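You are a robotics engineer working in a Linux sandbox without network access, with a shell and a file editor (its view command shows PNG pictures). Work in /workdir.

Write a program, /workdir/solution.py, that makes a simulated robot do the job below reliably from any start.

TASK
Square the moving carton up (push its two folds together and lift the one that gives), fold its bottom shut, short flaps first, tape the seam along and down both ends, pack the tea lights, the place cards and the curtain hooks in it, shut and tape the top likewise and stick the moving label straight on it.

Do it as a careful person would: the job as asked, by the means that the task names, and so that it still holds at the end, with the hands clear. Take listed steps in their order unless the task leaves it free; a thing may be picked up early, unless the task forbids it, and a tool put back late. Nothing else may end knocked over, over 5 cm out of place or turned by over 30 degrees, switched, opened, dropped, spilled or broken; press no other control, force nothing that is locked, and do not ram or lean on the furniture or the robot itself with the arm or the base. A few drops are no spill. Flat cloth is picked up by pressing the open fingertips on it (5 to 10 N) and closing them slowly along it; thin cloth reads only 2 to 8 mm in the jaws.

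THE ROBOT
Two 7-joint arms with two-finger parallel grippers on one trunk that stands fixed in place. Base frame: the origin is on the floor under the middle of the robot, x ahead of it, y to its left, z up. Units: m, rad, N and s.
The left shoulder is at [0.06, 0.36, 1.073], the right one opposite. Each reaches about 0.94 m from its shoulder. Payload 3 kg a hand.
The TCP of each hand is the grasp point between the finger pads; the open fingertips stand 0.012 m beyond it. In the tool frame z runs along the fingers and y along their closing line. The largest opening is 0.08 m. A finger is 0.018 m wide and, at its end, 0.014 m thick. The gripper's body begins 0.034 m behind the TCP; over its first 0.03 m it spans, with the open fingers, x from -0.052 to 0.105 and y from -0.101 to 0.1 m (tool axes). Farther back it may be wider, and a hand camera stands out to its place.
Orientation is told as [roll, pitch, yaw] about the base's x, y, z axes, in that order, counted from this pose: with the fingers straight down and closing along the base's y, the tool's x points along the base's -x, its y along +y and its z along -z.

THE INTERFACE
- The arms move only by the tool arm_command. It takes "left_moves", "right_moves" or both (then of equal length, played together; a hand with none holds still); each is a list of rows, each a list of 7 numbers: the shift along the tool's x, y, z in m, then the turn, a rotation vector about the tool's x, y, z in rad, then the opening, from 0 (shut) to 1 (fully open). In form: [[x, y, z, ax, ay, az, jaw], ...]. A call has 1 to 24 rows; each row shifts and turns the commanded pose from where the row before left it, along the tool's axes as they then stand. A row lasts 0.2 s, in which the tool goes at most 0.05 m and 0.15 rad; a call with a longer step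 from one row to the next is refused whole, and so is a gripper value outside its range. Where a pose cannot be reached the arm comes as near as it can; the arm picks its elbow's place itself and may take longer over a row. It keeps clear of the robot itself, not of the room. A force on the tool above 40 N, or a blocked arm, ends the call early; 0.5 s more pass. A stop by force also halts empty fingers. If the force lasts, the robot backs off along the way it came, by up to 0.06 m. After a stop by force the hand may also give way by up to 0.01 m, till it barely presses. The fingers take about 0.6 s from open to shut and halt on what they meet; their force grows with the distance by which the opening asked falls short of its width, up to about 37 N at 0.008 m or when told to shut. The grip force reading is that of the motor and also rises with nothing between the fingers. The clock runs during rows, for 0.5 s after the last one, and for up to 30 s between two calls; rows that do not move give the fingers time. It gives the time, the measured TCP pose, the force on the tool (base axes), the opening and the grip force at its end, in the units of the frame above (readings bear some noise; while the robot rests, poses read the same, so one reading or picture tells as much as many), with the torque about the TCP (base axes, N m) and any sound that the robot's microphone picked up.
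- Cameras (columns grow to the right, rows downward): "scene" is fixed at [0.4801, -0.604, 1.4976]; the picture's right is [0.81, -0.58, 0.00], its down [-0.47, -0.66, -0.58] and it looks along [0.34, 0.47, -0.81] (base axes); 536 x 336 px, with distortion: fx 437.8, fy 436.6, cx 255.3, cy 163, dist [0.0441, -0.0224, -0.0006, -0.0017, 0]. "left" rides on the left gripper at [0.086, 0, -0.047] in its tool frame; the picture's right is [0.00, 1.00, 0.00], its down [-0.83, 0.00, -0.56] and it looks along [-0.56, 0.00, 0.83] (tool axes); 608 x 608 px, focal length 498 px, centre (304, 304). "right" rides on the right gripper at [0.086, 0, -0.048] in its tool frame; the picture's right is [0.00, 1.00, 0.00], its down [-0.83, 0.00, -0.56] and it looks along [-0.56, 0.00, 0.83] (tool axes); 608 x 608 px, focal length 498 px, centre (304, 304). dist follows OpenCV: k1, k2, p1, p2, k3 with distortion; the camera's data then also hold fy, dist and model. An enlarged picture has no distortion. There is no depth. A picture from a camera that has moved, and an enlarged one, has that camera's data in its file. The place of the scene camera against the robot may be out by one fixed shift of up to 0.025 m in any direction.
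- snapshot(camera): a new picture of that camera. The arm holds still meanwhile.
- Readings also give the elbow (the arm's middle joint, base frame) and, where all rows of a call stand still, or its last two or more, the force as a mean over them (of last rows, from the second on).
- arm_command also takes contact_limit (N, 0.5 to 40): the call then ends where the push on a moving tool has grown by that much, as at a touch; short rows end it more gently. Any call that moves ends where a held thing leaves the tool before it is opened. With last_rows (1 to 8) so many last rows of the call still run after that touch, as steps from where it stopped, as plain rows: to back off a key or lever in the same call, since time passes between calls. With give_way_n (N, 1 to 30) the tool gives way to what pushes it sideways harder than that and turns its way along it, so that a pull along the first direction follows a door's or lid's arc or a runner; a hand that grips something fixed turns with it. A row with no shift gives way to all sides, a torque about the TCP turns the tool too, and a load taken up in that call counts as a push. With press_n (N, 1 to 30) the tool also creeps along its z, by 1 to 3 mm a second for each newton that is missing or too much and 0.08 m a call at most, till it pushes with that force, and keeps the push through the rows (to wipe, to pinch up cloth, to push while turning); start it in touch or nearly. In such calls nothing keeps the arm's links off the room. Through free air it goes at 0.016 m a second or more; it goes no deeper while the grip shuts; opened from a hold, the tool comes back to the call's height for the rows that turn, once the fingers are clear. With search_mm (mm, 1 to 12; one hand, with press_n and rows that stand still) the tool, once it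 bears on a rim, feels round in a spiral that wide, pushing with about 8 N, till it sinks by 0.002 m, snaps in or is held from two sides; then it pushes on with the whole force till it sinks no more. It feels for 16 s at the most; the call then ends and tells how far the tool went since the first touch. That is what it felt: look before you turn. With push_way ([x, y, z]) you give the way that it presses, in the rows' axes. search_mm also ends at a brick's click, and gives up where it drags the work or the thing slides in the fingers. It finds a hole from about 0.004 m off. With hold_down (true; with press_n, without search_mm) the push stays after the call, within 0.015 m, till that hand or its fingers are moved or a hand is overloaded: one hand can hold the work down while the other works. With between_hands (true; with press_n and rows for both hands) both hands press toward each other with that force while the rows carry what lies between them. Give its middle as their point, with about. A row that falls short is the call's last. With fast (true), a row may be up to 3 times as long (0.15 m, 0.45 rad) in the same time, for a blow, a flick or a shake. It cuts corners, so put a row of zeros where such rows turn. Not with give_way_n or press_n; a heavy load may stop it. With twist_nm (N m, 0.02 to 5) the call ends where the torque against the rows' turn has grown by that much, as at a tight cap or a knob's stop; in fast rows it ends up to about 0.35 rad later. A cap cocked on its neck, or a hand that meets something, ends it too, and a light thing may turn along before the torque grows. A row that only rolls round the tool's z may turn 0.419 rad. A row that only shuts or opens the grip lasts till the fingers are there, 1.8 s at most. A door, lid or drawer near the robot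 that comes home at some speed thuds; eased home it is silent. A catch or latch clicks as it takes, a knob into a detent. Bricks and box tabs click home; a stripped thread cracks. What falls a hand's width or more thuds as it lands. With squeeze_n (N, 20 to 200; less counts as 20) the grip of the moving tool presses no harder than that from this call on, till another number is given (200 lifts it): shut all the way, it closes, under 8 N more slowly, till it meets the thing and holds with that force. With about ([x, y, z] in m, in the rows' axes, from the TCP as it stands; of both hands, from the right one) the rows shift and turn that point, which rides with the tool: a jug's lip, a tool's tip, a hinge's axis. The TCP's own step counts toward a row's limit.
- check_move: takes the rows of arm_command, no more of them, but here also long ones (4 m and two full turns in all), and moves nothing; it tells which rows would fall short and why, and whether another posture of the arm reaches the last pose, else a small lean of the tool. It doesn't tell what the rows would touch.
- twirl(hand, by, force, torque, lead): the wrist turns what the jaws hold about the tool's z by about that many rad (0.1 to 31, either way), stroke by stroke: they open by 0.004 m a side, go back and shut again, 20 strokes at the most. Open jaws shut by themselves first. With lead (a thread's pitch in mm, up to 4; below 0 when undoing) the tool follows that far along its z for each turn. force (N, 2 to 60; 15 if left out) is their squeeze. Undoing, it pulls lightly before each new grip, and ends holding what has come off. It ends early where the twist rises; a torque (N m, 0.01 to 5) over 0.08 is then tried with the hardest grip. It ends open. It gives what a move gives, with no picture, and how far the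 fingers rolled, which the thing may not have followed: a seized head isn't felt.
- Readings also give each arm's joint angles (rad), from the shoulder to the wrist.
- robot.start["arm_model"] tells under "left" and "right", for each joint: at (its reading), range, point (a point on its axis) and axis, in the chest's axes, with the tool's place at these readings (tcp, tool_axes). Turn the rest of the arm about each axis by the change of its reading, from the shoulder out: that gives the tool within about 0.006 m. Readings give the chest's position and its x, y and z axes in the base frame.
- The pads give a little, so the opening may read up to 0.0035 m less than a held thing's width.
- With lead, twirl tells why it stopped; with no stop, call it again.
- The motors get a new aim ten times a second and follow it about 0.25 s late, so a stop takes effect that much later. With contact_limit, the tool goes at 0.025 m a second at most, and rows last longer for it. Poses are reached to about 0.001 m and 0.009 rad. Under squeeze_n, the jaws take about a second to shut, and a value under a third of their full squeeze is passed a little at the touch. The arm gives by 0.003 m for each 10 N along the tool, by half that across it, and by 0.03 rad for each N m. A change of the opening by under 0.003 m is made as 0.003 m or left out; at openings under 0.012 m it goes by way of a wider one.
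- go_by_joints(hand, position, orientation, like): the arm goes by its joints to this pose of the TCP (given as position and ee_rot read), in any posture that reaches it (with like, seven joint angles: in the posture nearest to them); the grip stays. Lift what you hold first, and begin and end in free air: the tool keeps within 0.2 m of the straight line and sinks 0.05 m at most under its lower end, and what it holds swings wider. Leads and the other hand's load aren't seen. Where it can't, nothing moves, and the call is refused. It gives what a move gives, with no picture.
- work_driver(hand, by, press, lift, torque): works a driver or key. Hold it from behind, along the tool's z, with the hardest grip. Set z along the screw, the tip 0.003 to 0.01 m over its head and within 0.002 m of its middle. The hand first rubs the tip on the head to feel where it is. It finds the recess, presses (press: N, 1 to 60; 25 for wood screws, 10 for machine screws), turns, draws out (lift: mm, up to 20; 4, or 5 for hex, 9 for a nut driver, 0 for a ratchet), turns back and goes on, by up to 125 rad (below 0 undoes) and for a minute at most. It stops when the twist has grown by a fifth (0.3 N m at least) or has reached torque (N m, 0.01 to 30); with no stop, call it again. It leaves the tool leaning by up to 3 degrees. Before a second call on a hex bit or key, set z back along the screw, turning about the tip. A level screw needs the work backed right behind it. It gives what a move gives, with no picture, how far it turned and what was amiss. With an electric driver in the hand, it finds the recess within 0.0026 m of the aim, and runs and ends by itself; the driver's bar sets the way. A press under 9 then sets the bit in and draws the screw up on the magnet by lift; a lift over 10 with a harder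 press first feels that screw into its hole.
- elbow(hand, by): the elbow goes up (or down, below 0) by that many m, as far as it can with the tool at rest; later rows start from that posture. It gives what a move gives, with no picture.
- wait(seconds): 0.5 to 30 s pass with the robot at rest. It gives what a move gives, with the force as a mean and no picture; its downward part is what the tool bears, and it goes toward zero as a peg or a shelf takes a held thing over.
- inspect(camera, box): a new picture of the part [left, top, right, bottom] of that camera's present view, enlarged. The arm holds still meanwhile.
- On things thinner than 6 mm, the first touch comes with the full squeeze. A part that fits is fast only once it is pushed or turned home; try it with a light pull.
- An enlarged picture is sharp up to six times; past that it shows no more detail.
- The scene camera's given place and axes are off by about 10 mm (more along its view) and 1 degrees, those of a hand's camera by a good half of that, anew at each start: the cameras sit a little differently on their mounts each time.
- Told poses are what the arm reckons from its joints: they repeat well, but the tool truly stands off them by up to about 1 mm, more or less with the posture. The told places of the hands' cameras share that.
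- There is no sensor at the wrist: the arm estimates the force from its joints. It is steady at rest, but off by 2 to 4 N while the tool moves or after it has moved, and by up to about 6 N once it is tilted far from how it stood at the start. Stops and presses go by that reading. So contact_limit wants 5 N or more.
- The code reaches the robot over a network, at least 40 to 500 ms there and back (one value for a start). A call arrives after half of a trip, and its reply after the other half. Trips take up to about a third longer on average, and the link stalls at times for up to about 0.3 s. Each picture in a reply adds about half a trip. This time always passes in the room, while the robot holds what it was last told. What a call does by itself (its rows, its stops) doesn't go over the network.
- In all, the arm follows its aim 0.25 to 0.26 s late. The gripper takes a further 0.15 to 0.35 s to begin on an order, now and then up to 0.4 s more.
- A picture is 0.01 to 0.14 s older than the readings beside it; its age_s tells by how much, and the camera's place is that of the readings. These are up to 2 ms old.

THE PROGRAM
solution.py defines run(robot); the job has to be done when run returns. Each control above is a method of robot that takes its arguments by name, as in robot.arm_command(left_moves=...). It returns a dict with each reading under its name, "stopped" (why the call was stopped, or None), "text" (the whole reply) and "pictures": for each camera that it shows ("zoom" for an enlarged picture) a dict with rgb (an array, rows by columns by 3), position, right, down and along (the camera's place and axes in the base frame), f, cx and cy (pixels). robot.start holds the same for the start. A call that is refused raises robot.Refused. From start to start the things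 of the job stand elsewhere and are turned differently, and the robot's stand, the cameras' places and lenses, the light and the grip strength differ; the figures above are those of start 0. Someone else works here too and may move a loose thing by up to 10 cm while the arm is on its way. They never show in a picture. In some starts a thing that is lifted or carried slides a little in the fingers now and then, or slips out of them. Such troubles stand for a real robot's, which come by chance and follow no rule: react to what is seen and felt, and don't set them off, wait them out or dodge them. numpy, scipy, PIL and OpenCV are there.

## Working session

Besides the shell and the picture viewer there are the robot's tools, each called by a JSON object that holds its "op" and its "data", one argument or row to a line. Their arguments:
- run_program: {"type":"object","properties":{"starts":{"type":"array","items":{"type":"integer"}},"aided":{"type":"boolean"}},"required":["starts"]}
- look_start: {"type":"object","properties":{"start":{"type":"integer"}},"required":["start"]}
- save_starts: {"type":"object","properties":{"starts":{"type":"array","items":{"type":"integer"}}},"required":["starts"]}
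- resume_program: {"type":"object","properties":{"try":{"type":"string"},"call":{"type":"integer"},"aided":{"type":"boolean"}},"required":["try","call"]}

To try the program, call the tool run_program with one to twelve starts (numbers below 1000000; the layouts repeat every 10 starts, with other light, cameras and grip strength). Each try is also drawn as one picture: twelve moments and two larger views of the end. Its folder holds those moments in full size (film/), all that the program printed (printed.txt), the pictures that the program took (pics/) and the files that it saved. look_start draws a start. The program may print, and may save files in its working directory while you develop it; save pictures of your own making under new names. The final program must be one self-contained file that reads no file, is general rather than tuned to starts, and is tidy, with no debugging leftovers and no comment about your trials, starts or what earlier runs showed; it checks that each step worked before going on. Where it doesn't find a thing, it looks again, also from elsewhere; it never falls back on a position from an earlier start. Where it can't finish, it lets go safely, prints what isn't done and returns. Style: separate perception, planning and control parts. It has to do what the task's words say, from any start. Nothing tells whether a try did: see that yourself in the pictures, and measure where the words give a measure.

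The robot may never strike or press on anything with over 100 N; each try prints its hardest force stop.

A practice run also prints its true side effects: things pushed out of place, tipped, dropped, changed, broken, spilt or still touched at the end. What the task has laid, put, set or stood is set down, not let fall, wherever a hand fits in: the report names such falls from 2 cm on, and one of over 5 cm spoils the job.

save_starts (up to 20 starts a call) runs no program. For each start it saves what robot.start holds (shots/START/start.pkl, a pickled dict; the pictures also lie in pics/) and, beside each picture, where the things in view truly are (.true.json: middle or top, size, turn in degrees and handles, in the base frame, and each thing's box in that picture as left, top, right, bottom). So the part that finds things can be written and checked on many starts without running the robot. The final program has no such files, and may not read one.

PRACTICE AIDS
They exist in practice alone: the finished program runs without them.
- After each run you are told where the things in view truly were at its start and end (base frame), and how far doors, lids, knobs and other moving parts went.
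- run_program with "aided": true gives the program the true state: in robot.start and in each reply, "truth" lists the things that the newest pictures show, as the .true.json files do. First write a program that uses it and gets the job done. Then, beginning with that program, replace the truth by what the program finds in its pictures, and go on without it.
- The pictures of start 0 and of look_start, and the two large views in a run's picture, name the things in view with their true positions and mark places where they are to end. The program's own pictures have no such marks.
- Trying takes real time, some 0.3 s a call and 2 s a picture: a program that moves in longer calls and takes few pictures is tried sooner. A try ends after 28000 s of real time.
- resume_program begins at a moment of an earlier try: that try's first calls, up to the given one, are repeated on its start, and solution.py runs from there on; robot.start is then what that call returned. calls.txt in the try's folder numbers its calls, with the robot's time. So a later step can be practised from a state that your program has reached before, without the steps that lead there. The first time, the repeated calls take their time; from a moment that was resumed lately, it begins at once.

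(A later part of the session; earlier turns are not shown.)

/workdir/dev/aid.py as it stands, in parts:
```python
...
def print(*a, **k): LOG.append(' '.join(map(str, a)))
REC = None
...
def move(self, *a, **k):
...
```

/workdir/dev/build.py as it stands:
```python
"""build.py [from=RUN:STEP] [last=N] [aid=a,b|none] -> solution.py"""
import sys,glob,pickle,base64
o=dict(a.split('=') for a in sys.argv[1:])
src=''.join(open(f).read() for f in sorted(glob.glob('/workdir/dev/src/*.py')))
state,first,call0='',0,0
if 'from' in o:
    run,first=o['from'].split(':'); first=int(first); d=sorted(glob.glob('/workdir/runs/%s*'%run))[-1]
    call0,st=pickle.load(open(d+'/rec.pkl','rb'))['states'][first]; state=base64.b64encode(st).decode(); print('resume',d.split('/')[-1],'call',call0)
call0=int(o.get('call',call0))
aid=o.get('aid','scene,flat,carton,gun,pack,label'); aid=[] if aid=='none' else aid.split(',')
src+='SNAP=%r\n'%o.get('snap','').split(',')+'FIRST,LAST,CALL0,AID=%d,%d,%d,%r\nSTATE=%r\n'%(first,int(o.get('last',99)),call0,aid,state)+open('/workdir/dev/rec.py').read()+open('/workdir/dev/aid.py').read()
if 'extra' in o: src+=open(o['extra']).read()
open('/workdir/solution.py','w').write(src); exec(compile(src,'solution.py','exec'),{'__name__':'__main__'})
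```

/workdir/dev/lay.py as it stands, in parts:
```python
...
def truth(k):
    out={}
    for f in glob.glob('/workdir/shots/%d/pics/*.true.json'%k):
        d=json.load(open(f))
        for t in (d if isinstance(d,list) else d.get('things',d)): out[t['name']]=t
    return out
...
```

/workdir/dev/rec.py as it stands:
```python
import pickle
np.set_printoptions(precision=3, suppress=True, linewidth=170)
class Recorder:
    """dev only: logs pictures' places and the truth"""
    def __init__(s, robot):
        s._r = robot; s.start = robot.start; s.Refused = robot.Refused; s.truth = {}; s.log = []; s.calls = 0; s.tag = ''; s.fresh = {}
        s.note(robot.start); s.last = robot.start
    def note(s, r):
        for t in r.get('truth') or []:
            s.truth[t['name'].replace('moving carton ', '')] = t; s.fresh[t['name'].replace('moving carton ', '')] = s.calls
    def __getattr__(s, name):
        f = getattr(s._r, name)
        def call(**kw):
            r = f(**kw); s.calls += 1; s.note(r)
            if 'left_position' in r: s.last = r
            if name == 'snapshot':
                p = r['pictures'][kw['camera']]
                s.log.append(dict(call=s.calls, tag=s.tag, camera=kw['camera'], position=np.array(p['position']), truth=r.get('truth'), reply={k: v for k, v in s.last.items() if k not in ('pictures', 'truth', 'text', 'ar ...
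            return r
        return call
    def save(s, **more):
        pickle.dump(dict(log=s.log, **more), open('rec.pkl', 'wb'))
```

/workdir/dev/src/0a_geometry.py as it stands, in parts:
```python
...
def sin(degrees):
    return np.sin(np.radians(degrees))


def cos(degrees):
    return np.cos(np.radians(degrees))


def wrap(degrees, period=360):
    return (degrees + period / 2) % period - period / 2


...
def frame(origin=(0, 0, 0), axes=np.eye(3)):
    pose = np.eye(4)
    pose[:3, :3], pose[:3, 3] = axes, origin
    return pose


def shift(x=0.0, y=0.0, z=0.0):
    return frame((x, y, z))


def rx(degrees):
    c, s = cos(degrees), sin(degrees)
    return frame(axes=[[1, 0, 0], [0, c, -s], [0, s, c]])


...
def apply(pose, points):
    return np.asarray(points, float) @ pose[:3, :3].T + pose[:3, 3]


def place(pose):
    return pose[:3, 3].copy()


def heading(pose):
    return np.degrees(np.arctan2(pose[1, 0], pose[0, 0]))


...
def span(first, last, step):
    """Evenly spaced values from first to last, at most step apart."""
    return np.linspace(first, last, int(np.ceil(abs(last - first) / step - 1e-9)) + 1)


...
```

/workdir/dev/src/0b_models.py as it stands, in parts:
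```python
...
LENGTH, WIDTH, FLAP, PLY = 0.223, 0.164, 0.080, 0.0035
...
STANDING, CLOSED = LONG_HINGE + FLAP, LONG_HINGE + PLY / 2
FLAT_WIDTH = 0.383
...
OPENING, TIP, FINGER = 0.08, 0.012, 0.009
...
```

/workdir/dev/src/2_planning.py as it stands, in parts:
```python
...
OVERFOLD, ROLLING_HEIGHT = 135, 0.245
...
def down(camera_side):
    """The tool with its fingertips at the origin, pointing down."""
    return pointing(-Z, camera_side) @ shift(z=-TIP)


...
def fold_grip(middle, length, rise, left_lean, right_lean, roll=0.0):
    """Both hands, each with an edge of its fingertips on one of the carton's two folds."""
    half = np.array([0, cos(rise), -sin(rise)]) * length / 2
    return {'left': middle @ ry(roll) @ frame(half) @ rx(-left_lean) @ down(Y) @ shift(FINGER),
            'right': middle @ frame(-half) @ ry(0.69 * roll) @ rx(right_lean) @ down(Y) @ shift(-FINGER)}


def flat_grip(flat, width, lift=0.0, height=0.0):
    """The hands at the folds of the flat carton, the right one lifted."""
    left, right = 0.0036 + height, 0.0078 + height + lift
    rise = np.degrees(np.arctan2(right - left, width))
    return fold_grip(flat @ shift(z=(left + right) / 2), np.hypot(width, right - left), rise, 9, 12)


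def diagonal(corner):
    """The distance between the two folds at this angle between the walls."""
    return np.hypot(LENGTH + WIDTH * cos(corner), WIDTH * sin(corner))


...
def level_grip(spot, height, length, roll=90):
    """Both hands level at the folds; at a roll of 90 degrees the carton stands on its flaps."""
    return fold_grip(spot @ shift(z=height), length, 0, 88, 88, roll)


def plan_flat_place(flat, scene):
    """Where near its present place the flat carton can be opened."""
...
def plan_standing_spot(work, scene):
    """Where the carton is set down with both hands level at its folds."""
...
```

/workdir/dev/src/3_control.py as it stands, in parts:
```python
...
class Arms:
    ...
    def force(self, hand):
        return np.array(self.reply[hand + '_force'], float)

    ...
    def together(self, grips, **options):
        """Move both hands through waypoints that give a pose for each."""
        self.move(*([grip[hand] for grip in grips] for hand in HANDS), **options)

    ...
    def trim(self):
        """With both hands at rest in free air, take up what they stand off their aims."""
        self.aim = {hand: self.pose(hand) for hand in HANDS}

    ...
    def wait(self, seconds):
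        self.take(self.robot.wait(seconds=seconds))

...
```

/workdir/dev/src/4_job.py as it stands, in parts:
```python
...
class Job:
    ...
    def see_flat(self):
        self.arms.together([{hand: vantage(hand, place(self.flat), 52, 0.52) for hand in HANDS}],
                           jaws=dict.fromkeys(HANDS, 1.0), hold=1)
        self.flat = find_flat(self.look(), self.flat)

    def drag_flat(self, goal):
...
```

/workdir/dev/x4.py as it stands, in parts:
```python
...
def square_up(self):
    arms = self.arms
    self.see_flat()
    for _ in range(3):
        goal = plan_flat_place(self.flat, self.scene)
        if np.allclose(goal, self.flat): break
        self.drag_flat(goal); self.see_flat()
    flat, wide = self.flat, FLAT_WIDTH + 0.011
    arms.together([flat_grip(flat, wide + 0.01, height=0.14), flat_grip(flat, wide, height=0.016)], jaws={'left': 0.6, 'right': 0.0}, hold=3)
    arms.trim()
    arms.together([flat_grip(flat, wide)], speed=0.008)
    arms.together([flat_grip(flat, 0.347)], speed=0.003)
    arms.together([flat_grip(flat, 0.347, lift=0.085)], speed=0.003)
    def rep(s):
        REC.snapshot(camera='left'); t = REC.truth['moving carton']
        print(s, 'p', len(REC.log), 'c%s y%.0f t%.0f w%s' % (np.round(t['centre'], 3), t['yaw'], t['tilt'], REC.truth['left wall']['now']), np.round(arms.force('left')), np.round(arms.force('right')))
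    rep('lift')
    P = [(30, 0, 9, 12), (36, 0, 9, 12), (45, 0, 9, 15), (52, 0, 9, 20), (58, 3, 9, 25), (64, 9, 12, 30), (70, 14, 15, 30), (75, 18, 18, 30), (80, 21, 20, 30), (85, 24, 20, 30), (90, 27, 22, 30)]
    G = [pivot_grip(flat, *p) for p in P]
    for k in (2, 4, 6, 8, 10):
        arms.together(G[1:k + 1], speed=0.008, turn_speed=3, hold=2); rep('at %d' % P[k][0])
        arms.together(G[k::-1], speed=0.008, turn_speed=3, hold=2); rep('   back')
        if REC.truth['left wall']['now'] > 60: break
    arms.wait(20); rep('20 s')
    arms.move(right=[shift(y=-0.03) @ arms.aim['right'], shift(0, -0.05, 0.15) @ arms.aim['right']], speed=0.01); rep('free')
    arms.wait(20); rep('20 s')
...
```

```bash
cd /workdir && cat runs/073_start31/log.txt | cut -c1-170; ls runs/073_start31/pics | grep png | tr '\n' ' '
```

```text
== 0 look round (call 0, 0 s)
  flat (0.732 -0.220 0.740|-3) 
== 1 square the carton up (call 16, 17 s)
  flat (0.732 -0.220 0.740|-3) guess (0.732 -0.220 0.740|-3)
   #21 drag_flat:926  r F[-4 -1  9] e[0 0 0] 
   #22 drag_flat:928  r F[-1  4  8] e[0 0 0] 
  flat (0.733 -0.227 0.740|-3) guess (0.732 -0.230 0.740|-3)
   #30 square_up:1354  l F[ 0 26  2] e[ 5 15  0] r F[ -1 -27  -1] e[ -1 -16   2] 
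   #32 square_up:1355  l F[0 6 1] e[0 3 0] 
lift p 15 c[ 0.733 -0.161  0.743] y-93 t0 w33.7 [-0.  6.  1.] [ 0. -3. -2.]
at 45 p 16 c[ 0.732 -0.162  0.75 ] y-93 t4 w35.5 [-0.  4.  1.] [ 0. -3. -2.]
   back p 17 c[ 0.731 -0.164  0.742] y-93 t0 w6.2 [-1. -0.  0.] [ 0.  1. -0.]
at 58 p 18 c[ 0.731 -0.164  0.742] y-93 t0 w6.2 [ 0. -1. -2.] [ 1.  1. -2.]
   back p 19 c[ 0.731 -0.164  0.742] y-93 t0 w6.2 [0. 0. 2.] [ 1.  1. -1.]
at 70 p 20 c[ 0.731 -0.164  0.742] y-93 t0 w6.2 [-0. -1. -1.] [ 1. -1. -4.]
   back p 21 c[ 0.731 -0.164  0.742] y-93 t0 w6.2 [-2. -0.  1.] [ 1.  0. -2.]
at 80 p 22 c[ 0.731 -0.164  0.742] y-93 t0 w6.2 [-1. -1. -1.] [ 1. -1. -3.]
   back p 23 c[ 0.731 -0.164  0.742] y-93 t0 w6.2 [-1.  0.  1.] [ 1.  0. -1.]
at 90 p 24 c[ 0.731 -0.164  0.742] y-93 t0 w6.2 [-2. -0.  0.] [ 0. -1. -3.]
   back p 25 c[ 0.731 -0.164  0.742] y-93 t0 w6.2 [-0.  0. -1.] [ 0. -0. -0.]
20 s p 26 c[ 0.731 -0.164  0.742] y-93 t0 w6.2 [-0.  0. -1.] [-0. -0. -0.]
free p 27 c[ 0.731 -0.164  0.742] y-93 t0 w6.2 [-1.  0. -1.] [ 1.  1. -2.]
20 s p 28 c[ 0.731 -0.164  0.742] y-93 t0 w6.2 [-1. -0. -1.] [ 1.  1. -2.]
000_left.png 000_right.png 000_scene.png 002_left.png 003_right.png 005_left.png 006_right.png 009_left.png 010_right.png 012_left.png 013_right.png 015_left.png 017_right.png 021_left.png 022_right.png 029_left.png 031_right.png 040_left.png 043_left.png 045_left.png 048_left.png 050_left.png 053_left.png 056_left.png 059_left.png 063_left.png 067_left.png 071_left.png 074_left.png 076_left.png 079_left.png 
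```

```bash
cd /workdir && sed -i 's/G = \[pivot_grip(flat, \*p) for p in P\]/G = [pivot_grip(flat, *p, np.interp(p[0], (35, 60), (0.014, 0.009))) for p in P]/; s/P = \[(30, 0, 9, 12), /P = [(34, 0, 9, 12), /' dev/x4.py && python3 dev/build.py last=2 extra=dev/x4.py
```

```text
(no output)
```

{"op": "run_program", "data": {
  "starts": [31],
  "aided": true
}}

```text
start 31: the program ran to its end; ended at 144 s after 62 calls; force stops 0; side effects: moving carton left is still touched; picture: runs/074_start31/film.png
truly, at the start (base frame, m): moving carton middle [0.736, -0.14, 0.742], turned -93.0 degrees; tea lights middle [0.671, 0.053, 0.77], turned -6.0 degrees; moving carton inside top [0.691, -0.138, 0.823], turned -93.0 degrees; place cards middle [0.647, 0.172, 0.764], turned -92.0 degrees; curtain hooks middle [0.732, 0.171, 0.766], turned -83.0 degrees; moving label middle [0.864, 0.126, 0.824], turned -88.0 degrees; moving carton back bottom flap middle [0.636, -0.295, 0.751], turned to 0.0 degrees (shut 90.0, open 0.0); moving carton front bottom flap middle [0.645, -0.135, 0.742], turned to 0.0 degrees (shut 90.0, open 0.0); moving carton left bottom flap middle [0.65, -0.105, 0.748], turned to 0.0 degrees (shut 90.0, open 0.0); moving carton back wall middle [0.727, -0.3, 0.751], turned to 178.0 degrees (shut 90.0, open 0.0); moving carton left wall middle [0.738, -0.11, 0.748], turned to 2.0 degrees (shut 90.0, open 0.0); moving carton back top flap middle [0.819, -0.305, 0.751], turned to 0.0 degrees (shut 90.0, open 0.0); moving carton front top flap middle [0.827, -0.145, 0.742], turned to 0.0 degrees (shut 90.0, open 0.0); moving carton left top flap middle [0.825, -0.115, 0.748], turned to 0.0 degrees (shut 90.0, open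 0.0); black felt board middle [0.783, 0.133, 0.744], turned -88.0 degrees
truly, at the end (base frame, m): moving carton middle [0.735, -0.153, 0.742], turned -93.0 degrees; tea lights middle [0.671, 0.053, 0.77], turned -6.0 degrees; place cards middle [0.647, 0.172, 0.764], turned -92.0 degrees; curtain hooks middle [0.732, 0.171, 0.766], turned -83.0 degrees; moving label middle [0.864, 0.126, 0.824], turned -88.0 degrees; moving carton left wall middle [0.737, -0.122, 0.757], turned to 7.9 degrees (shut 90.0, open 0.0); moving carton left top flap middle [0.824, -0.126, 0.757], turned to 0.0 degrees (shut 90.0, open 0.0); moving carton left bottom flap middle [0.649, -0.118, 0.756], turned to 0.0 degrees (shut 90.0, open 0.0); moving carton front top flap middle [0.826, -0.157, 0.742], turned to 0.1 degrees (shut 90.0, open 0.0); moving carton front bottom flap middle [0.644, -0.149, 0.742], turned to 0.1 degrees (shut 90.0, open 0.0); black felt board middle [0.783, 0.133, 0.744], turned -88.0 degrees; label feeder middle [0.89, 0.127, 0.786], turned -88.0 degrees; red tape gun middle [0.76, -0.551, 0.769], turned -28.0 degrees; moving carton back wall middle [0.728, -0.311, 0.768], turned to 172.1 degrees (shut 90.0, open 0.0); moving carton back top flap middle [0.819, -0.316, 0.768], turned to 0.0 degrees (shut 90.0, open 0.0); moving carton back bottom flap middle [0.637, -0.307, 0.768], turned to 0.0 degrees (shut 90.0, open 0.0)
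truly, parts that move: moving carton back bottom flap turns from 90 (shut) to 0 (open) degrees: 0 at the start, 0 to 0 on the way, 0 at the end; moving carton front bottom flap turns from 90 (shut) to 0 (open) degrees: 0 at the start, 0 to 0.1 on the way, 0.1 at the end; moving carton left bottom flap turns from 90 (shut) to 0 (open) degrees: 0 at the start, 0 to 0 on the way, 0 at the end; moving carton back wall turns from 90 (shut) to 0 (open) degrees: 178 at the start, 108.1 to 178 on the way, 172.1 at the end; moving carton left wall turns from 90 (shut) to 0 (open) degrees: 2 at the start, 2 to 71.9 on the way, 7.9 at the end; moving carton back top flap turns from 90 (shut) to 0 (open) degrees: 0 at the start, 0 to 0 on the way, 0 at the end; moving carton front top flap turns from 90 (shut) to 0 (open) degrees: 0 at the start, 0 to 0.1 on the way, 0.1 at the end; moving carton left top flap turns from 90 (shut) to 0 (open) degrees: 0 at the start, 0 to 0 on the way, 0 at the end
20 s p 28 c[ 0.735 -0.153  0.742] y-93 t0 w7.9 [-2.  0. 10.] [-0. -0. -2.]
```

```bash
cd /workdir && cat runs/074_start31/log.txt | cut -c1-170; ls runs/074_start31/pics | grep png | tr '\n' ' '
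```

```text
== 0 look round (call 0, 0 s)
  flat (0.732 -0.220 0.740|-3) 
== 1 square the carton up (call 16, 18 s)
  flat (0.732 -0.220 0.740|-3) guess (0.732 -0.220 0.740|-3)
   #21 drag_flat:926  r F[-2  1  8] e[0 0 0] 
   #22 drag_flat:928  r F[0 3 9] e[0 0 0] 
  flat (0.732 -0.227 0.740|-3) guess (0.732 -0.230 0.740|-3)
   #30 square_up:1354  l F[-3 29  4] e[ 4 14  0] r F[ -2 -27  -1] e[ -1 -17   3] 
   #32 square_up:1355  l F[0 8 4] e[1 3 0] 
lift p 15 c[ 0.733 -0.161  0.743] y-93 t0 w33.2 [-0.  8.  4.] [ 0. -4. -1.]
at 45 p 16 c[ 0.732 -0.169  0.742] y-93 t0 w46.4 [-1.  5. -1.] [-0. -3. -2.]
   #36 square_up:1364  r F[ 0 -3  0] e[-1 -3  2] 
   back p 17 c[ 0.732 -0.168  0.742] y-93 t0 w35.1 [-1.  4. -1.] [ 0. -3.  0.]
at 58 p 18 c[ 0.732 -0.17   0.748] y-93 t3 w59.8 [-3.  3. -3.] [ 1. -3. -2.]
   #40 square_up:1364  r F[-1 -5  3] e[ 0 -3  3] 
   back p 19 c[ 0.733 -0.169  0.742] y-93 t0 w35.7 [-3.  6. -2.] [-1. -5.  3.]
at 70 p 20 c[ 0.732 -0.172  0.769] y-93 t14 w71.9 [-0.  1. -2.] [-0. -2. -3.]
   #44 square_up:1364  l F[-2  2  8] e[1 0 5] 
   back p 21 c[ 0.733 -0.167  0.742] y-93 t0 w34.9 [-2.  2.  8.] [ 0. -3. -1.]
at 80 p 22 c[ 0.734 -0.152  0.742] y-93 t0 w20.7 [-1.  0. -2.] [ 1. -2. -3.]
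   #48 square_up:1364  l F[-3  0 10] e[0 0 5] 
   back p 23 c[ 0.735 -0.152  0.742] y-93 t0 w8.4 [-3.  0. 10.] [ 0.  0. -1.]
at 90 p 24 c[ 0.735 -0.152  0.742] y-93 t0 w8.5 [-0. -1. -1.] [ 1. -1. -3.]
   #54 square_up:1364  l F[-2  1 10] e[1 1 5] 
   back p 25 c[ 0.735 -0.153  0.742] y-93 t0 w8.1 [-2.  1. 10.] [-1.  1. -1.]
20 s p 26 c[ 0.735 -0.153  0.742] y-93 t0 w8.1 [-2.  0. 10.] [-1.  1. -1.]
   #58 square_up:1367  l F[-2  1 10] e[1 1 5] 
free p 27 c[ 0.735 -0.153  0.742] y-93 t0 w7.9 [-2.  1. 10.] [-0. -0. -2.]
20 s p 28 c[ 0.735 -0.153  0.742] y-93 t0 w7.9 [-2.  0. 10.] [-0. -0. -2.]
000_left.png 000_right.png 000_scene.png 002_left.png 003_right.png 005_left.png 006_right.png 009_left.png 010_right.png 012_left.png 013_right.png 016_left.png 017_right.png 021_left.png 022_right.png 030_left.png 031_right.png 040_left.png 043_left.png 045_left.png 048_left.png 050_left.png 053_left.png 055_left.png 058_left.png 061_left.png 065_left.png 069_left.png 072_left.png 074_left.png 077_left.png 
```

```bash
cd /workdir && cat > dev/x4.py <<'EOF'
def push_pose(flat, corner, lean):
    fold = 0.1735 + min(0, -0.034 + 0.060 * cos(corner) / sin(corner))
    y = fold - LENGTH - WIDTH * cos(corner) + np.interp(corner, (35, 60, 90), (0.014, 0.009, 0.002))
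    return flat @ shift(0, y, 0.0036 + WIDTH * sin(corner) - np.interp(corner, (35, 60), (0.003, 0.001))) @ rx(lean) @ down(Y) @ shift(-FINGER)
def square_up(self):
    arms = self.arms
    self.see_flat()
    for _ in range(3):
        goal = plan_flat_place(self.flat, self.scene)
        if np.allclose(goal, self.flat): break
        self.drag_flat(goal); self.see_flat()
    flat, wide = self.flat, FLAT_WIDTH + 0.011
    arms.together([flat_grip(flat, wide + 0.01, height=0.14), flat_grip(flat, wide, height=0.016)], jaws={'left': 0.6, 'right': 0.0}, hold=3)
    arms.trim()
    arms.together([flat_grip(flat, wide)], speed=0.008)
    arms.together([flat_grip(flat, 0.347)], speed=0.003)
    arms.together([flat_grip(flat, 0.347, lift=0.085)], speed=0.003)
    def rep(s):
        REC.snapshot(camera='right'); t = REC.truth['moving carton']
        print(s, 'p', len(REC.log), 'c%s y%.0f t%.0f w%s' % (np.round(apply(inv(flat), t['centre']), 3), t['yaw'], t['tilt'], [REC.truth[k]['now'] for k in ('left wall', 'back wall', 'right wall') if REC.fresh.get(k) == REC.calls]), np.round(arms.force('left')), np.round(arms.force('right')))
    rep('lift')
    for c, l in ((45, 15), (55, 20), (62, 25), (70, 28), (78, 30), (85, 30), (92, 30), (98, 30)):
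        arms.move(right=push_pose(flat, c, l), speed=0.005, turn_speed=3); rep('at %d' % c)
    arms.move(right=[shift(y=-0.03) @ arms.aim['right'], shift(0, -0.08, 0.1) @ arms.aim['right']], speed=0.01); rep('free')
    arms.move(left=[shift(y=0.004, z=0.004) @ arms.aim['left'], shift(0, 0.02, 0.08) @ arms.aim['left'], shift(0, 0.04, 0.25) @ arms.aim['left']], speed=0.02); rep('free')
    arms.wait(20); rep('20 s')
Job.square_up = square_up
EOF
python3 dev/build.py last=2 extra=dev/x4.py
```

```text
(no output)
```

{"op": "run_program", "data": {
  "starts": [31,38],
  "aided": true
}}

```text
start 31: the program ran to its end; ended at 93 s after 56 calls; force stops 0; side effects: none; picture: runs/075_start31/film.png
truly, at the start (base frame, m): moving carton middle [0.736, -0.14, 0.742], turned -93.0 degrees; tea lights middle [0.671, 0.053, 0.77], turned -6.0 degrees; moving carton inside top [0.691, -0.138, 0.823], turned -93.0 degrees; place cards middle [0.647, 0.172, 0.764], turned -92.0 degrees; curtain hooks middle [0.732, 0.171, 0.766], turned -83.0 degrees; moving label middle [0.864, 0.126, 0.824], turned -88.0 degrees; moving carton back bottom flap middle [0.636, -0.295, 0.751], turned to 0.0 degrees (shut 90.0, open 0.0); moving carton front bottom flap middle [0.645, -0.135, 0.742], turned to 0.0 degrees (shut 90.0, open 0.0); moving carton left bottom flap middle [0.65, -0.105, 0.748], turned to 0.0 degrees (shut 90.0, open 0.0); moving carton back wall middle [0.727, -0.3, 0.751], turned to 178.0 degrees (shut 90.0, open 0.0); moving carton left wall middle [0.738, -0.11, 0.748], turned to 2.0 degrees (shut 90.0, open 0.0); moving carton back top flap middle [0.819, -0.305, 0.751], turned to 0.0 degrees (shut 90.0, open 0.0); moving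 carton front top flap middle [0.827, -0.145, 0.742], turned to 0.0 degrees (shut 90.0, open 0.0); moving carton left top flap middle [0.825, -0.115, 0.748], turned to 0.0 degrees (shut 90.0, open 0.0); black felt board middle [0.783, 0.133, 0.744], turned -88.0 degrees
truly, at the end (base frame, m): moving carton middle [0.731, -0.183, 0.742], turned -93.0 degrees; tea lights middle [0.671, 0.053, 0.77], turned -6.0 degrees; moving carton inside top [0.686, -0.181, 0.823], turned -93.0 degrees; place cards middle [0.647, 0.172, 0.764], turned -92.0 degrees; curtain hooks middle [0.732, 0.171, 0.766], turned -83.0 degrees; moving label middle [0.864, 0.126, 0.824], turned -88.0 degrees; moving carton back wall middle [0.724, -0.312, 0.84], turned to 143.9 degrees (shut 90.0, open 0.0); moving carton back top flap middle [0.815, -0.317, 0.84], turned to 0.0 degrees (shut 90.0, open 0.0); moving carton back bottom flap middle [0.632, -0.307, 0.84], turned to 0.0 degrees (shut 90.0, open 0.0); moving carton right wall middle [0.721, -0.359, 0.789], turned to 36.1 degrees (shut 90.0, open 0.0); moving carton right bottom flap middle [0.634, -0.354, 0.789], turned to -0.0 degrees (shut 90.0, open 0.0); moving carton left wall middle [0.733, -0.137, 0.792], turned to 36.1 degrees (shut 90.0, open 0.0); moving carton left top flap middle [0.821, -0.142, 0.792], turned to 0.0 degrees (shut 90.0, open 0.0); moving carton left bottom flap middle [0.646, -0.132, 0.792], turned to 0.0 degrees (shut 90.0, open 0.0); label feeder middle [0.89, 0.127, 0.786], turned -88.0 degrees; black felt board middle [0.783, 0.133, 0.744], turned -88.0 degrees
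truly, parts that move: moving carton back bottom flap turns from 90 (shut) to 0 (open) degrees: 0 at the start, 0 to 0 on the way, 0 at the end; moving carton front bottom flap turns from 90 (shut) to 0 (open) degrees: 0 at the start, 0 to 0 on the way, 0 at the end; moving carton left bottom flap turns from 90 (shut) to 0 (open) degrees: 0 at the start, 0 to 0 on the way, 0 at the end; moving carton back wall turns from 90 (shut) to 0 (open) degrees: 178 at the start, 81.5 to 178 on the way, 143.9 at the end; moving carton left wall turns from 90 (shut) to 0 (open) degrees: 2 at the start, 2 to 98.5 on the way, 36.1 at the end; moving carton back top flap turns from 90 (shut) to 0 (open) degrees: 0 at the start, 0 to 0 on the way, 0 at the end; moving carton front top flap turns from 90 (shut) to 0 (open) degrees: 0 at the start, 0 to 0.1 on the way, 0.1 at the end; moving carton left top flap turns from 90 (shut) to 0 (open) degrees: 0 at the start, 0 to 0 on the way, 0 at the end
20 s p 26 c[-0.003  0.044  0.002] y-93 t0 w[36.1, 143.9] [ 0. -1.  1.] [ 0. -0. -3.]

start 38: the program ran to its end; ended at 114 s after 63 calls; force stops 0; side effects: none; picture: runs/075_start38/film.png
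truly, at the start (base frame, m): moving carton middle [0.71, -0.219, 0.742], turned -95.0 degrees; tea lights middle [0.635, 0.021, 0.77], turned -7.0 degrees; moving carton inside top [0.666, -0.215, 0.823], turned -95.0 degrees; place cards middle [0.614, 0.14, 0.764], turned -93.0 degrees; curtain hooks middle [0.699, 0.136, 0.766], turned -84.0 degrees; moving label middle [0.83, 0.088, 0.824], turned -89.0 degrees; moving carton front bottom flap middle [0.619, -0.211, 0.742], turned to 0.0 degrees (shut 90.0, open 0.0); moving carton left bottom flap middle [0.626, -0.181, 0.748], turned to 0.0 degrees (shut 90.0, open 0.0); moving carton back bottom flap middle [0.606, -0.37, 0.751], turned to 0.0 degrees (shut 90.0, open 0.0); black felt board middle [0.749, 0.097, 0.744], turned -89.0 degrees; moving carton right bottom flap middle [0.607, -0.4, 0.745], turned to -0.0 degrees (shut 90.0, open 0.0); moving carton left wall middle [0.713, -0.188, 0.748], turned to 2.0 degrees (shut 90.0, open 0.0); moving carton back wall middle [0.697, -0.378, 0.751], turned to 178.0 degrees (shut 90.0, open 0.0); label feeder middle [0.856, 0.088, 0.786], turned -89.0 degrees; moving carton right wall middle [0.694, -0.408, 0.745], turned to 2.0 degrees (shut 90.0, open 0.0); moving carton left top flap middle [0.8, -0.196, 0.748], turned to 0.0 degrees (shut 90.0, open 0.0)
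truly, at the end (base frame, m): moving carton middle [0.687, -0.238, 0.742], turned -95.0 degrees; tea lights middle [0.635, 0.021, 0.77], turned -7.0 degrees; moving carton inside top [0.642, -0.234, 0.823], turned -95.0 degrees; curtain hooks middle [0.699, 0.136, 0.766], turned -84.0 degrees; moving label middle [0.83, 0.088, 0.824], turned -89.0 degrees; moving carton back wall middle [0.677, -0.365, 0.842], turned to 142.8 degrees (shut 90.0, open 0.0); moving carton back top flap middle [0.768, -0.372, 0.842], turned to 0.0 degrees (shut 90.0, open 0.0); moving carton back bottom flap middle [0.586, -0.358, 0.842], turned to 0.0 degrees (shut 90.0, open 0.0); moving carton right wall middle [0.673, -0.412, 0.791], turned to 37.2 degrees (shut 90.0, open 0.0); moving carton right top flap middle [0.76, -0.419, 0.79], turned to -0.0 degrees (shut 90.0, open 0.0); moving carton right bottom flap middle [0.586, -0.405, 0.79], turned to -0.0 degrees (shut 90.0, open 0.0); moving carton left wall middle [0.691, -0.191, 0.794], turned to 37.2 degrees (shut 90.0, open 0.0); moving carton left top flap middle [0.778, -0.198, 0.794], turned to 0.0 degrees (shut 90.0, open 0.0); moving carton left bottom flap middle [0.604, -0.184, 0.794], turned to 0.0 degrees (shut 90.0, open 0.0); red tape gun middle [0.766, -0.577, 0.769], turned -6.0 degrees; label feeder middle [0.856, 0.088, 0.786], turned -89.0 degrees
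truly, parts that move: moving carton front bottom flap turns from 90 (shut) to 0 (open) degrees: 0 at the start, 0 to 0 on the way, 0 at the end; moving carton left bottom flap turns from 90 (shut) to 0 (open) degrees: 0 at the start, 0 to 0 on the way, 0 at the end; moving carton back bottom flap turns from 90 (shut) to 0 (open) degrees: 0 at the start, 0 to 0 on the way, 0 at the end; moving carton right bottom flap turns from 90 (shut) to 0 (open) degrees: -0 at the start, -0 to -0 on the way, -0 at the end; moving carton left wall turns from 90 (shut) to 0 (open) degrees: 2 at the start, 2 to 97.8 on the way, 37.2 at the end; moving carton back wall turns from 90 (shut) to 0 (open) degrees: 178 at the start, 82.2 to 178 on the way, 142.8 at the end; moving carton right wall turns from 90 (shut) to 0 (open) degrees: 2 at the start, 2 to 97.8 on the way, 37.2 at the end; moving carton left top flap turns from 90 (shut) to 0 (open) degrees: 0 at the start, 0 to 0 on the way, 0 at the end
20 s p 28 c[-0.004  0.044  0.002] y-95 t0 w[37.2, 142.8, 37.2] [-1.  1.  0.] [ 0. -0. -0.]
```

```bash
cd /workdir && cat runs/075_start3?/log.txt | cut -c1-170; ls runs/075_start31/pics | grep png | tr '\n' ' '
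```

```text
== 0 look round (call 0, 0 s)
  flat (0.732 -0.220 0.740|-3) 
== 1 square the carton up (call 16, 17 s)
  flat (0.732 -0.220 0.740|-3) guess (0.732 -0.220 0.740|-3)
   #21 drag_flat:926  r F[-3  0  9] e[0 0 0] 
   #22 drag_flat:928  r F[0 3 6] e[0 0 0] 
  flat (0.732 -0.227 0.740|-3) guess (0.732 -0.230 0.740|-3)
   #30 square_up:1353  l F[-2 29  4] e[ 5 15  0] r F[ -2 -29  -1] e[  0 -16   2] 
lift p 15 c[-0.002  0.066  0.002] y-93 t0 w[34.6, 145.4] [-2.  6.  1.] [-1. -4. -0.]
at 45 p 16 c[-0.002  0.065  0.002] y-93 t0 w[46.6, 133.4] [-1.  5.  1.] [ 1. -4. -0.]
at 55 p 17 c[-0.003  0.064  0.003] y-93 t0 w[56.4, 123.6] [-2.  4.  1.] [ 1. -2. -2.]
at 62 p 18 c[-0.003  0.062  0.004] y-93 t1 w[60.7, 119.3, 60.7] [-2.  6.  1.] [-0. -4. -2.]
   #40 square_up:1360  l F[-1  8  2] e[2 3 2] r F[ 2 -6 -2] e[ 0 -4  2] 
at 70 p 19 c[-0.002  0.059  0.006] y-93 t2 w[64.4, 115.6, 64.4] [-1.  8.  2.] [ 2. -6. -2.]
   #42 square_up:1360  l F[-2 10  4] e[3 3 4] r F[ 0 -7 -3] e[ 0 -5  2] 
at 78 p 20 c[-0.001  0.053  0.005] y-93 t2 w[70.6, 109.4, 70.6] [-2. 10.  4.] [-0. -7. -3.]
   #44 square_up:1360  l F[-2 10  6] e[4 3 5] r F[ 0 -7 -2] e[ 0 -4  2] 
at 85 p 21 c[-0.     0.044  0.004] y-93 t1 w[78.8, 101.2, 78.8] [-2. 10.  6.] [ 0. -7. -2.]
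at 92 p 22 c[-0.002  0.026  0.003] y-93 t1 w[90.9, 89.1, 90.9] [-1.  4.  2.] [ 1. -3. -1.]
at 98 p 23 c[-0.003  0.018  0.003] y-93 t0 w[98.5, 81.6, 98.4] [0. 2. 1.] [ 1. -2. -2.]
free p 24 c[-0.003  0.044  0.002] y-93 t0 w[36.1, 143.9] [-1. -0.  2.] [ 1. -0. -4.]
free p 25 c[-0.003  0.044  0.002] y-93 t0 w[36.1, 143.9] [ 0. -1.  1.] [ 1. -0. -3.]
20 s p 26 c[-0.003  0.044  0.002] y-93 t0 w[36.1, 143.9] [ 0. -1.  1.] [ 0. -0. -3.]
== 0 look round (call 0, 0 s)
  flat (0.703 -0.299 0.740|-5) 
== 1 square the carton up (call 16, 20 s)
  flat (0.703 -0.299 0.740|-5) guess (0.703 -0.299 0.740|-5)
   #21 drag_flat:926  r F[0 1 8] e[0 0 0] 
   #22 drag_flat:928  r F[ 3 -2  8] e[0 0 0] 
  flat (0.685 -0.290 0.740|-5) guess (0.683 -0.289 0.740|-5)
   #28 drag_flat:926  r F[-1 -1  8] e[0 0 0] 
   #29 drag_flat:928  r F[ 1 -5  8] e[0 0 0] 
  flat (0.687 -0.282 0.740|-5) guess (0.685 -0.280 0.740|-5)
   #37 square_up:1353  l F[ 1 31  5] e[ 6 14  0] r F[ -2 -30   0] e[ -1 -17   3] 
   #39 square_up:1354  r F[ 1 -8  0] e[ 0 -3  1] 
lift p 17 c[-0.003  0.066  0.002] y-95 t0 w[34.2, 145.8, 34.2] [1. 6. 0.] [ 1. -8.  0.]
   #41 square_up:1360  l F[0 7 1] e[1 2 0] 
at 45 p 18 c[-0.004  0.065  0.002] y-95 t0 w[45.9, 134.1, 45.9] [-0.  7.  1.] [ 2. -6.  1.]
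at 55 p 19 c[-0.004  0.064  0.002] y-95 t0 w[56.8, 123.2, 56.8] [-0.  5.  0.] [ 1. -3.  0.]
   #45 square_up:1360  r F[-1 -7  1] e[ 0 -2  2] 
at 62 p 20 c[-0.002  0.062  0.004] y-95 t1 w[61.2, 118.8, 61.2] [-0.  6.  2.] [-1. -7.  1.]
   #47 square_up:1360  l F[0 8 5] e[2 3 2] r F[ 0 -9  1] e[ 0 -3  2] 
at 70 p 21 c[-0.002  0.059  0.006] y-95 t2 w[64.4, 115.6, 64.4] [-0.  8.  5.] [ 0. -9.  1.]
   #49 square_up:1360  l F[ 0 10  8] e[3 3 4] r F[  1 -10   0] e[ 0 -4  3] 
at 78 p 22 c[-0.002  0.053  0.005] y-95 t2 w[71.1, 108.9, 71.1] [-0. 10.  8.] [  1. -10.  -0.]
   #51 square_up:1360  l F[0 7 7] e[3 3 4] r F[ 1 -8  1] e[ 0 -3  2] 
at 85 p 23 c[-0.002  0.038  0.003] y-95 t1 w[82.2, 97.9, 82.2] [-0.  7.  7.] [ 1. -8.  1.]
at 92 p 24 c[-0.002  0.027  0.003] y-95 t1 w[90.7, 89.3, 90.7] [-1.  3.  3.] [ 1. -5.  0.]
at 98 p 25 c[-0.004  0.018  0.003] y-95 t0 w[97.8, 82.2, 97.8] [0. 2. 0.] [ 2. -5.  1.]
free p 26 c[-0.004  0.044  0.002] y-95 t0 w[37.2, 142.8, 37.2] [-1. -1. -0.] [ 0. -1.  0.]
free p 27 c[-0.004  0.044  0.002] y-95 t0 w[37.2, 142.8, 37.2] [-2.  1.  0.] [ 1. -0.  0.]
20 s p 28 c[-0.004  0.044  0.002] y-95 t0 w[37.2, 142.8, 37.2] [-1.  1.  0.] [ 0. -0. -0.]
000_left.png 000_right.png 000_scene.png 002_left.png 003_right.png 005_left.png 006_right.png 009_left.png 010_right.png 012_left.png 013_right.png 015_left.png 016_right.png 021_left.png 022_right.png 030_left.png 031_right.png 040_right.png 043_right.png 045_right.png 047_right.png 050_right.png 052_right.png 054_right.png 056_right.png 059_right.png 061_right.png 064_right.png 067_right.png 
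```

```bash
cd /workdir && cat > dev/x4.py <<'EOF'
def rocking_grip(flat, corner, share, left_lean, right_lean, squeeze):
    foot = np.array([0, 0.1735 - LENGTH, 0.0036 + 0.002 * share])
    tilt = share * np.degrees(np.arcsin(WIDTH * sin(corner) / diagonal(corner)))
    left = foot + LENGTH * np.array([0, cos(tilt), sin(tilt)])
    right = foot + WIDTH * np.array([0, -cos(corner - tilt), sin(corner - tilt)])
    rise = np.degrees(np.arcsin((right[2] - left[2]) / diagonal(corner)))
    return fold_grip(flat @ frame((left + right) / 2), diagonal(corner) - squeeze, rise, left_lean, right_lean)
def square_up(self):
    arms = self.arms
    self.see_flat()
    for _ in range(3):
        goal = plan_flat_place(self.flat, self.scene)
        if np.allclose(goal, self.flat): break
        self.drag_flat(goal); self.see_flat()
    flat, wide = self.flat, FLAT_WIDTH + 0.011
    arms.together([flat_grip(flat, wide + 0.01, height=0.14), flat_grip(flat, wide, height=0.016)], jaws={'left': 0.6, 'right': 0.0}, hold=3)
    arms.trim()
    arms.together([flat_grip(flat, wide)], speed=0.008)
    arms.together([flat_grip(flat, 0.347)], speed=0.003)
    arms.together([flat_grip(flat, 0.347, lift=0.085)], speed=0.003)
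    def rep(s):
        REC.snapshot(camera='right'); t = REC.truth['moving carton']
        print(s, 'p', len(REC.log), 'c%s y%.0f t%.0f w%s' % (np.round(apply(inv(flat), t['centre']), 3), wrap(t['yaw'] + 90 - heading(flat)), t['tilt'], [REC.truth[k]['now'] for k in ('left wall', 'back wall', 'right wall') if REC.fresh.get(k) == REC.calls][:1]), np.round(arms.force('left')), np.round(arms.force('right')))
    rep('lift')
    for p in ((45, 0, 9, 15, 0.012), (50, 0.5, 15, 25, 0.01), (55, 1, 28, 35, 0.009), (66, 1, 40, 45, 0.008), (85, 1, 50, 50, 0.003), (100, 1, 55, 55, 0.002), (118, 1, 55, 55, 0.002), (135, 1, 55, 55, 0.0), (135, 1, 55, 55, 0.009)):
        g = rocking_grip(flat, *p); arms.together([g], speed=0.008, turn_speed=3); rep('at %s' % (p,))
    firm = diagonal(OVERFOLD) - 0.009
    mid = flat @ shift(0, apply(inv(flat), (place(g['left']) + place(g['right'])) / 2)[1])
    arms.together([level_grip(mid, 0.2, firm, 0)], speed=0.008, turn_speed=3); rep('level')
    spot = plan_standing_spot(self.work, self.scene)
    arms.together([level_grip(spot, ROLLING_HEIGHT, firm, 0)], speed=0.015, turn_speed=4); rep('there')
    arms.together([level_grip(spot, ROLLING_HEIGHT, firm, roll) for roll in span(10, 90, 10)], turn_speed=5); rep('rolled')
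    arms.together([level_grip(spot, STANDING + 0.003, firm)], speed=0.012, hold=2); rep('down')
    arms.together([level_grip(spot, STANDING + 0.001, diagonal(90) + 0.012)], speed=0.008, hold=2); rep('free')
Job.square_up = square_up
EOF
python3 dev/build.py last=2 extra=dev/x4.py
```

```text
(no output)
```

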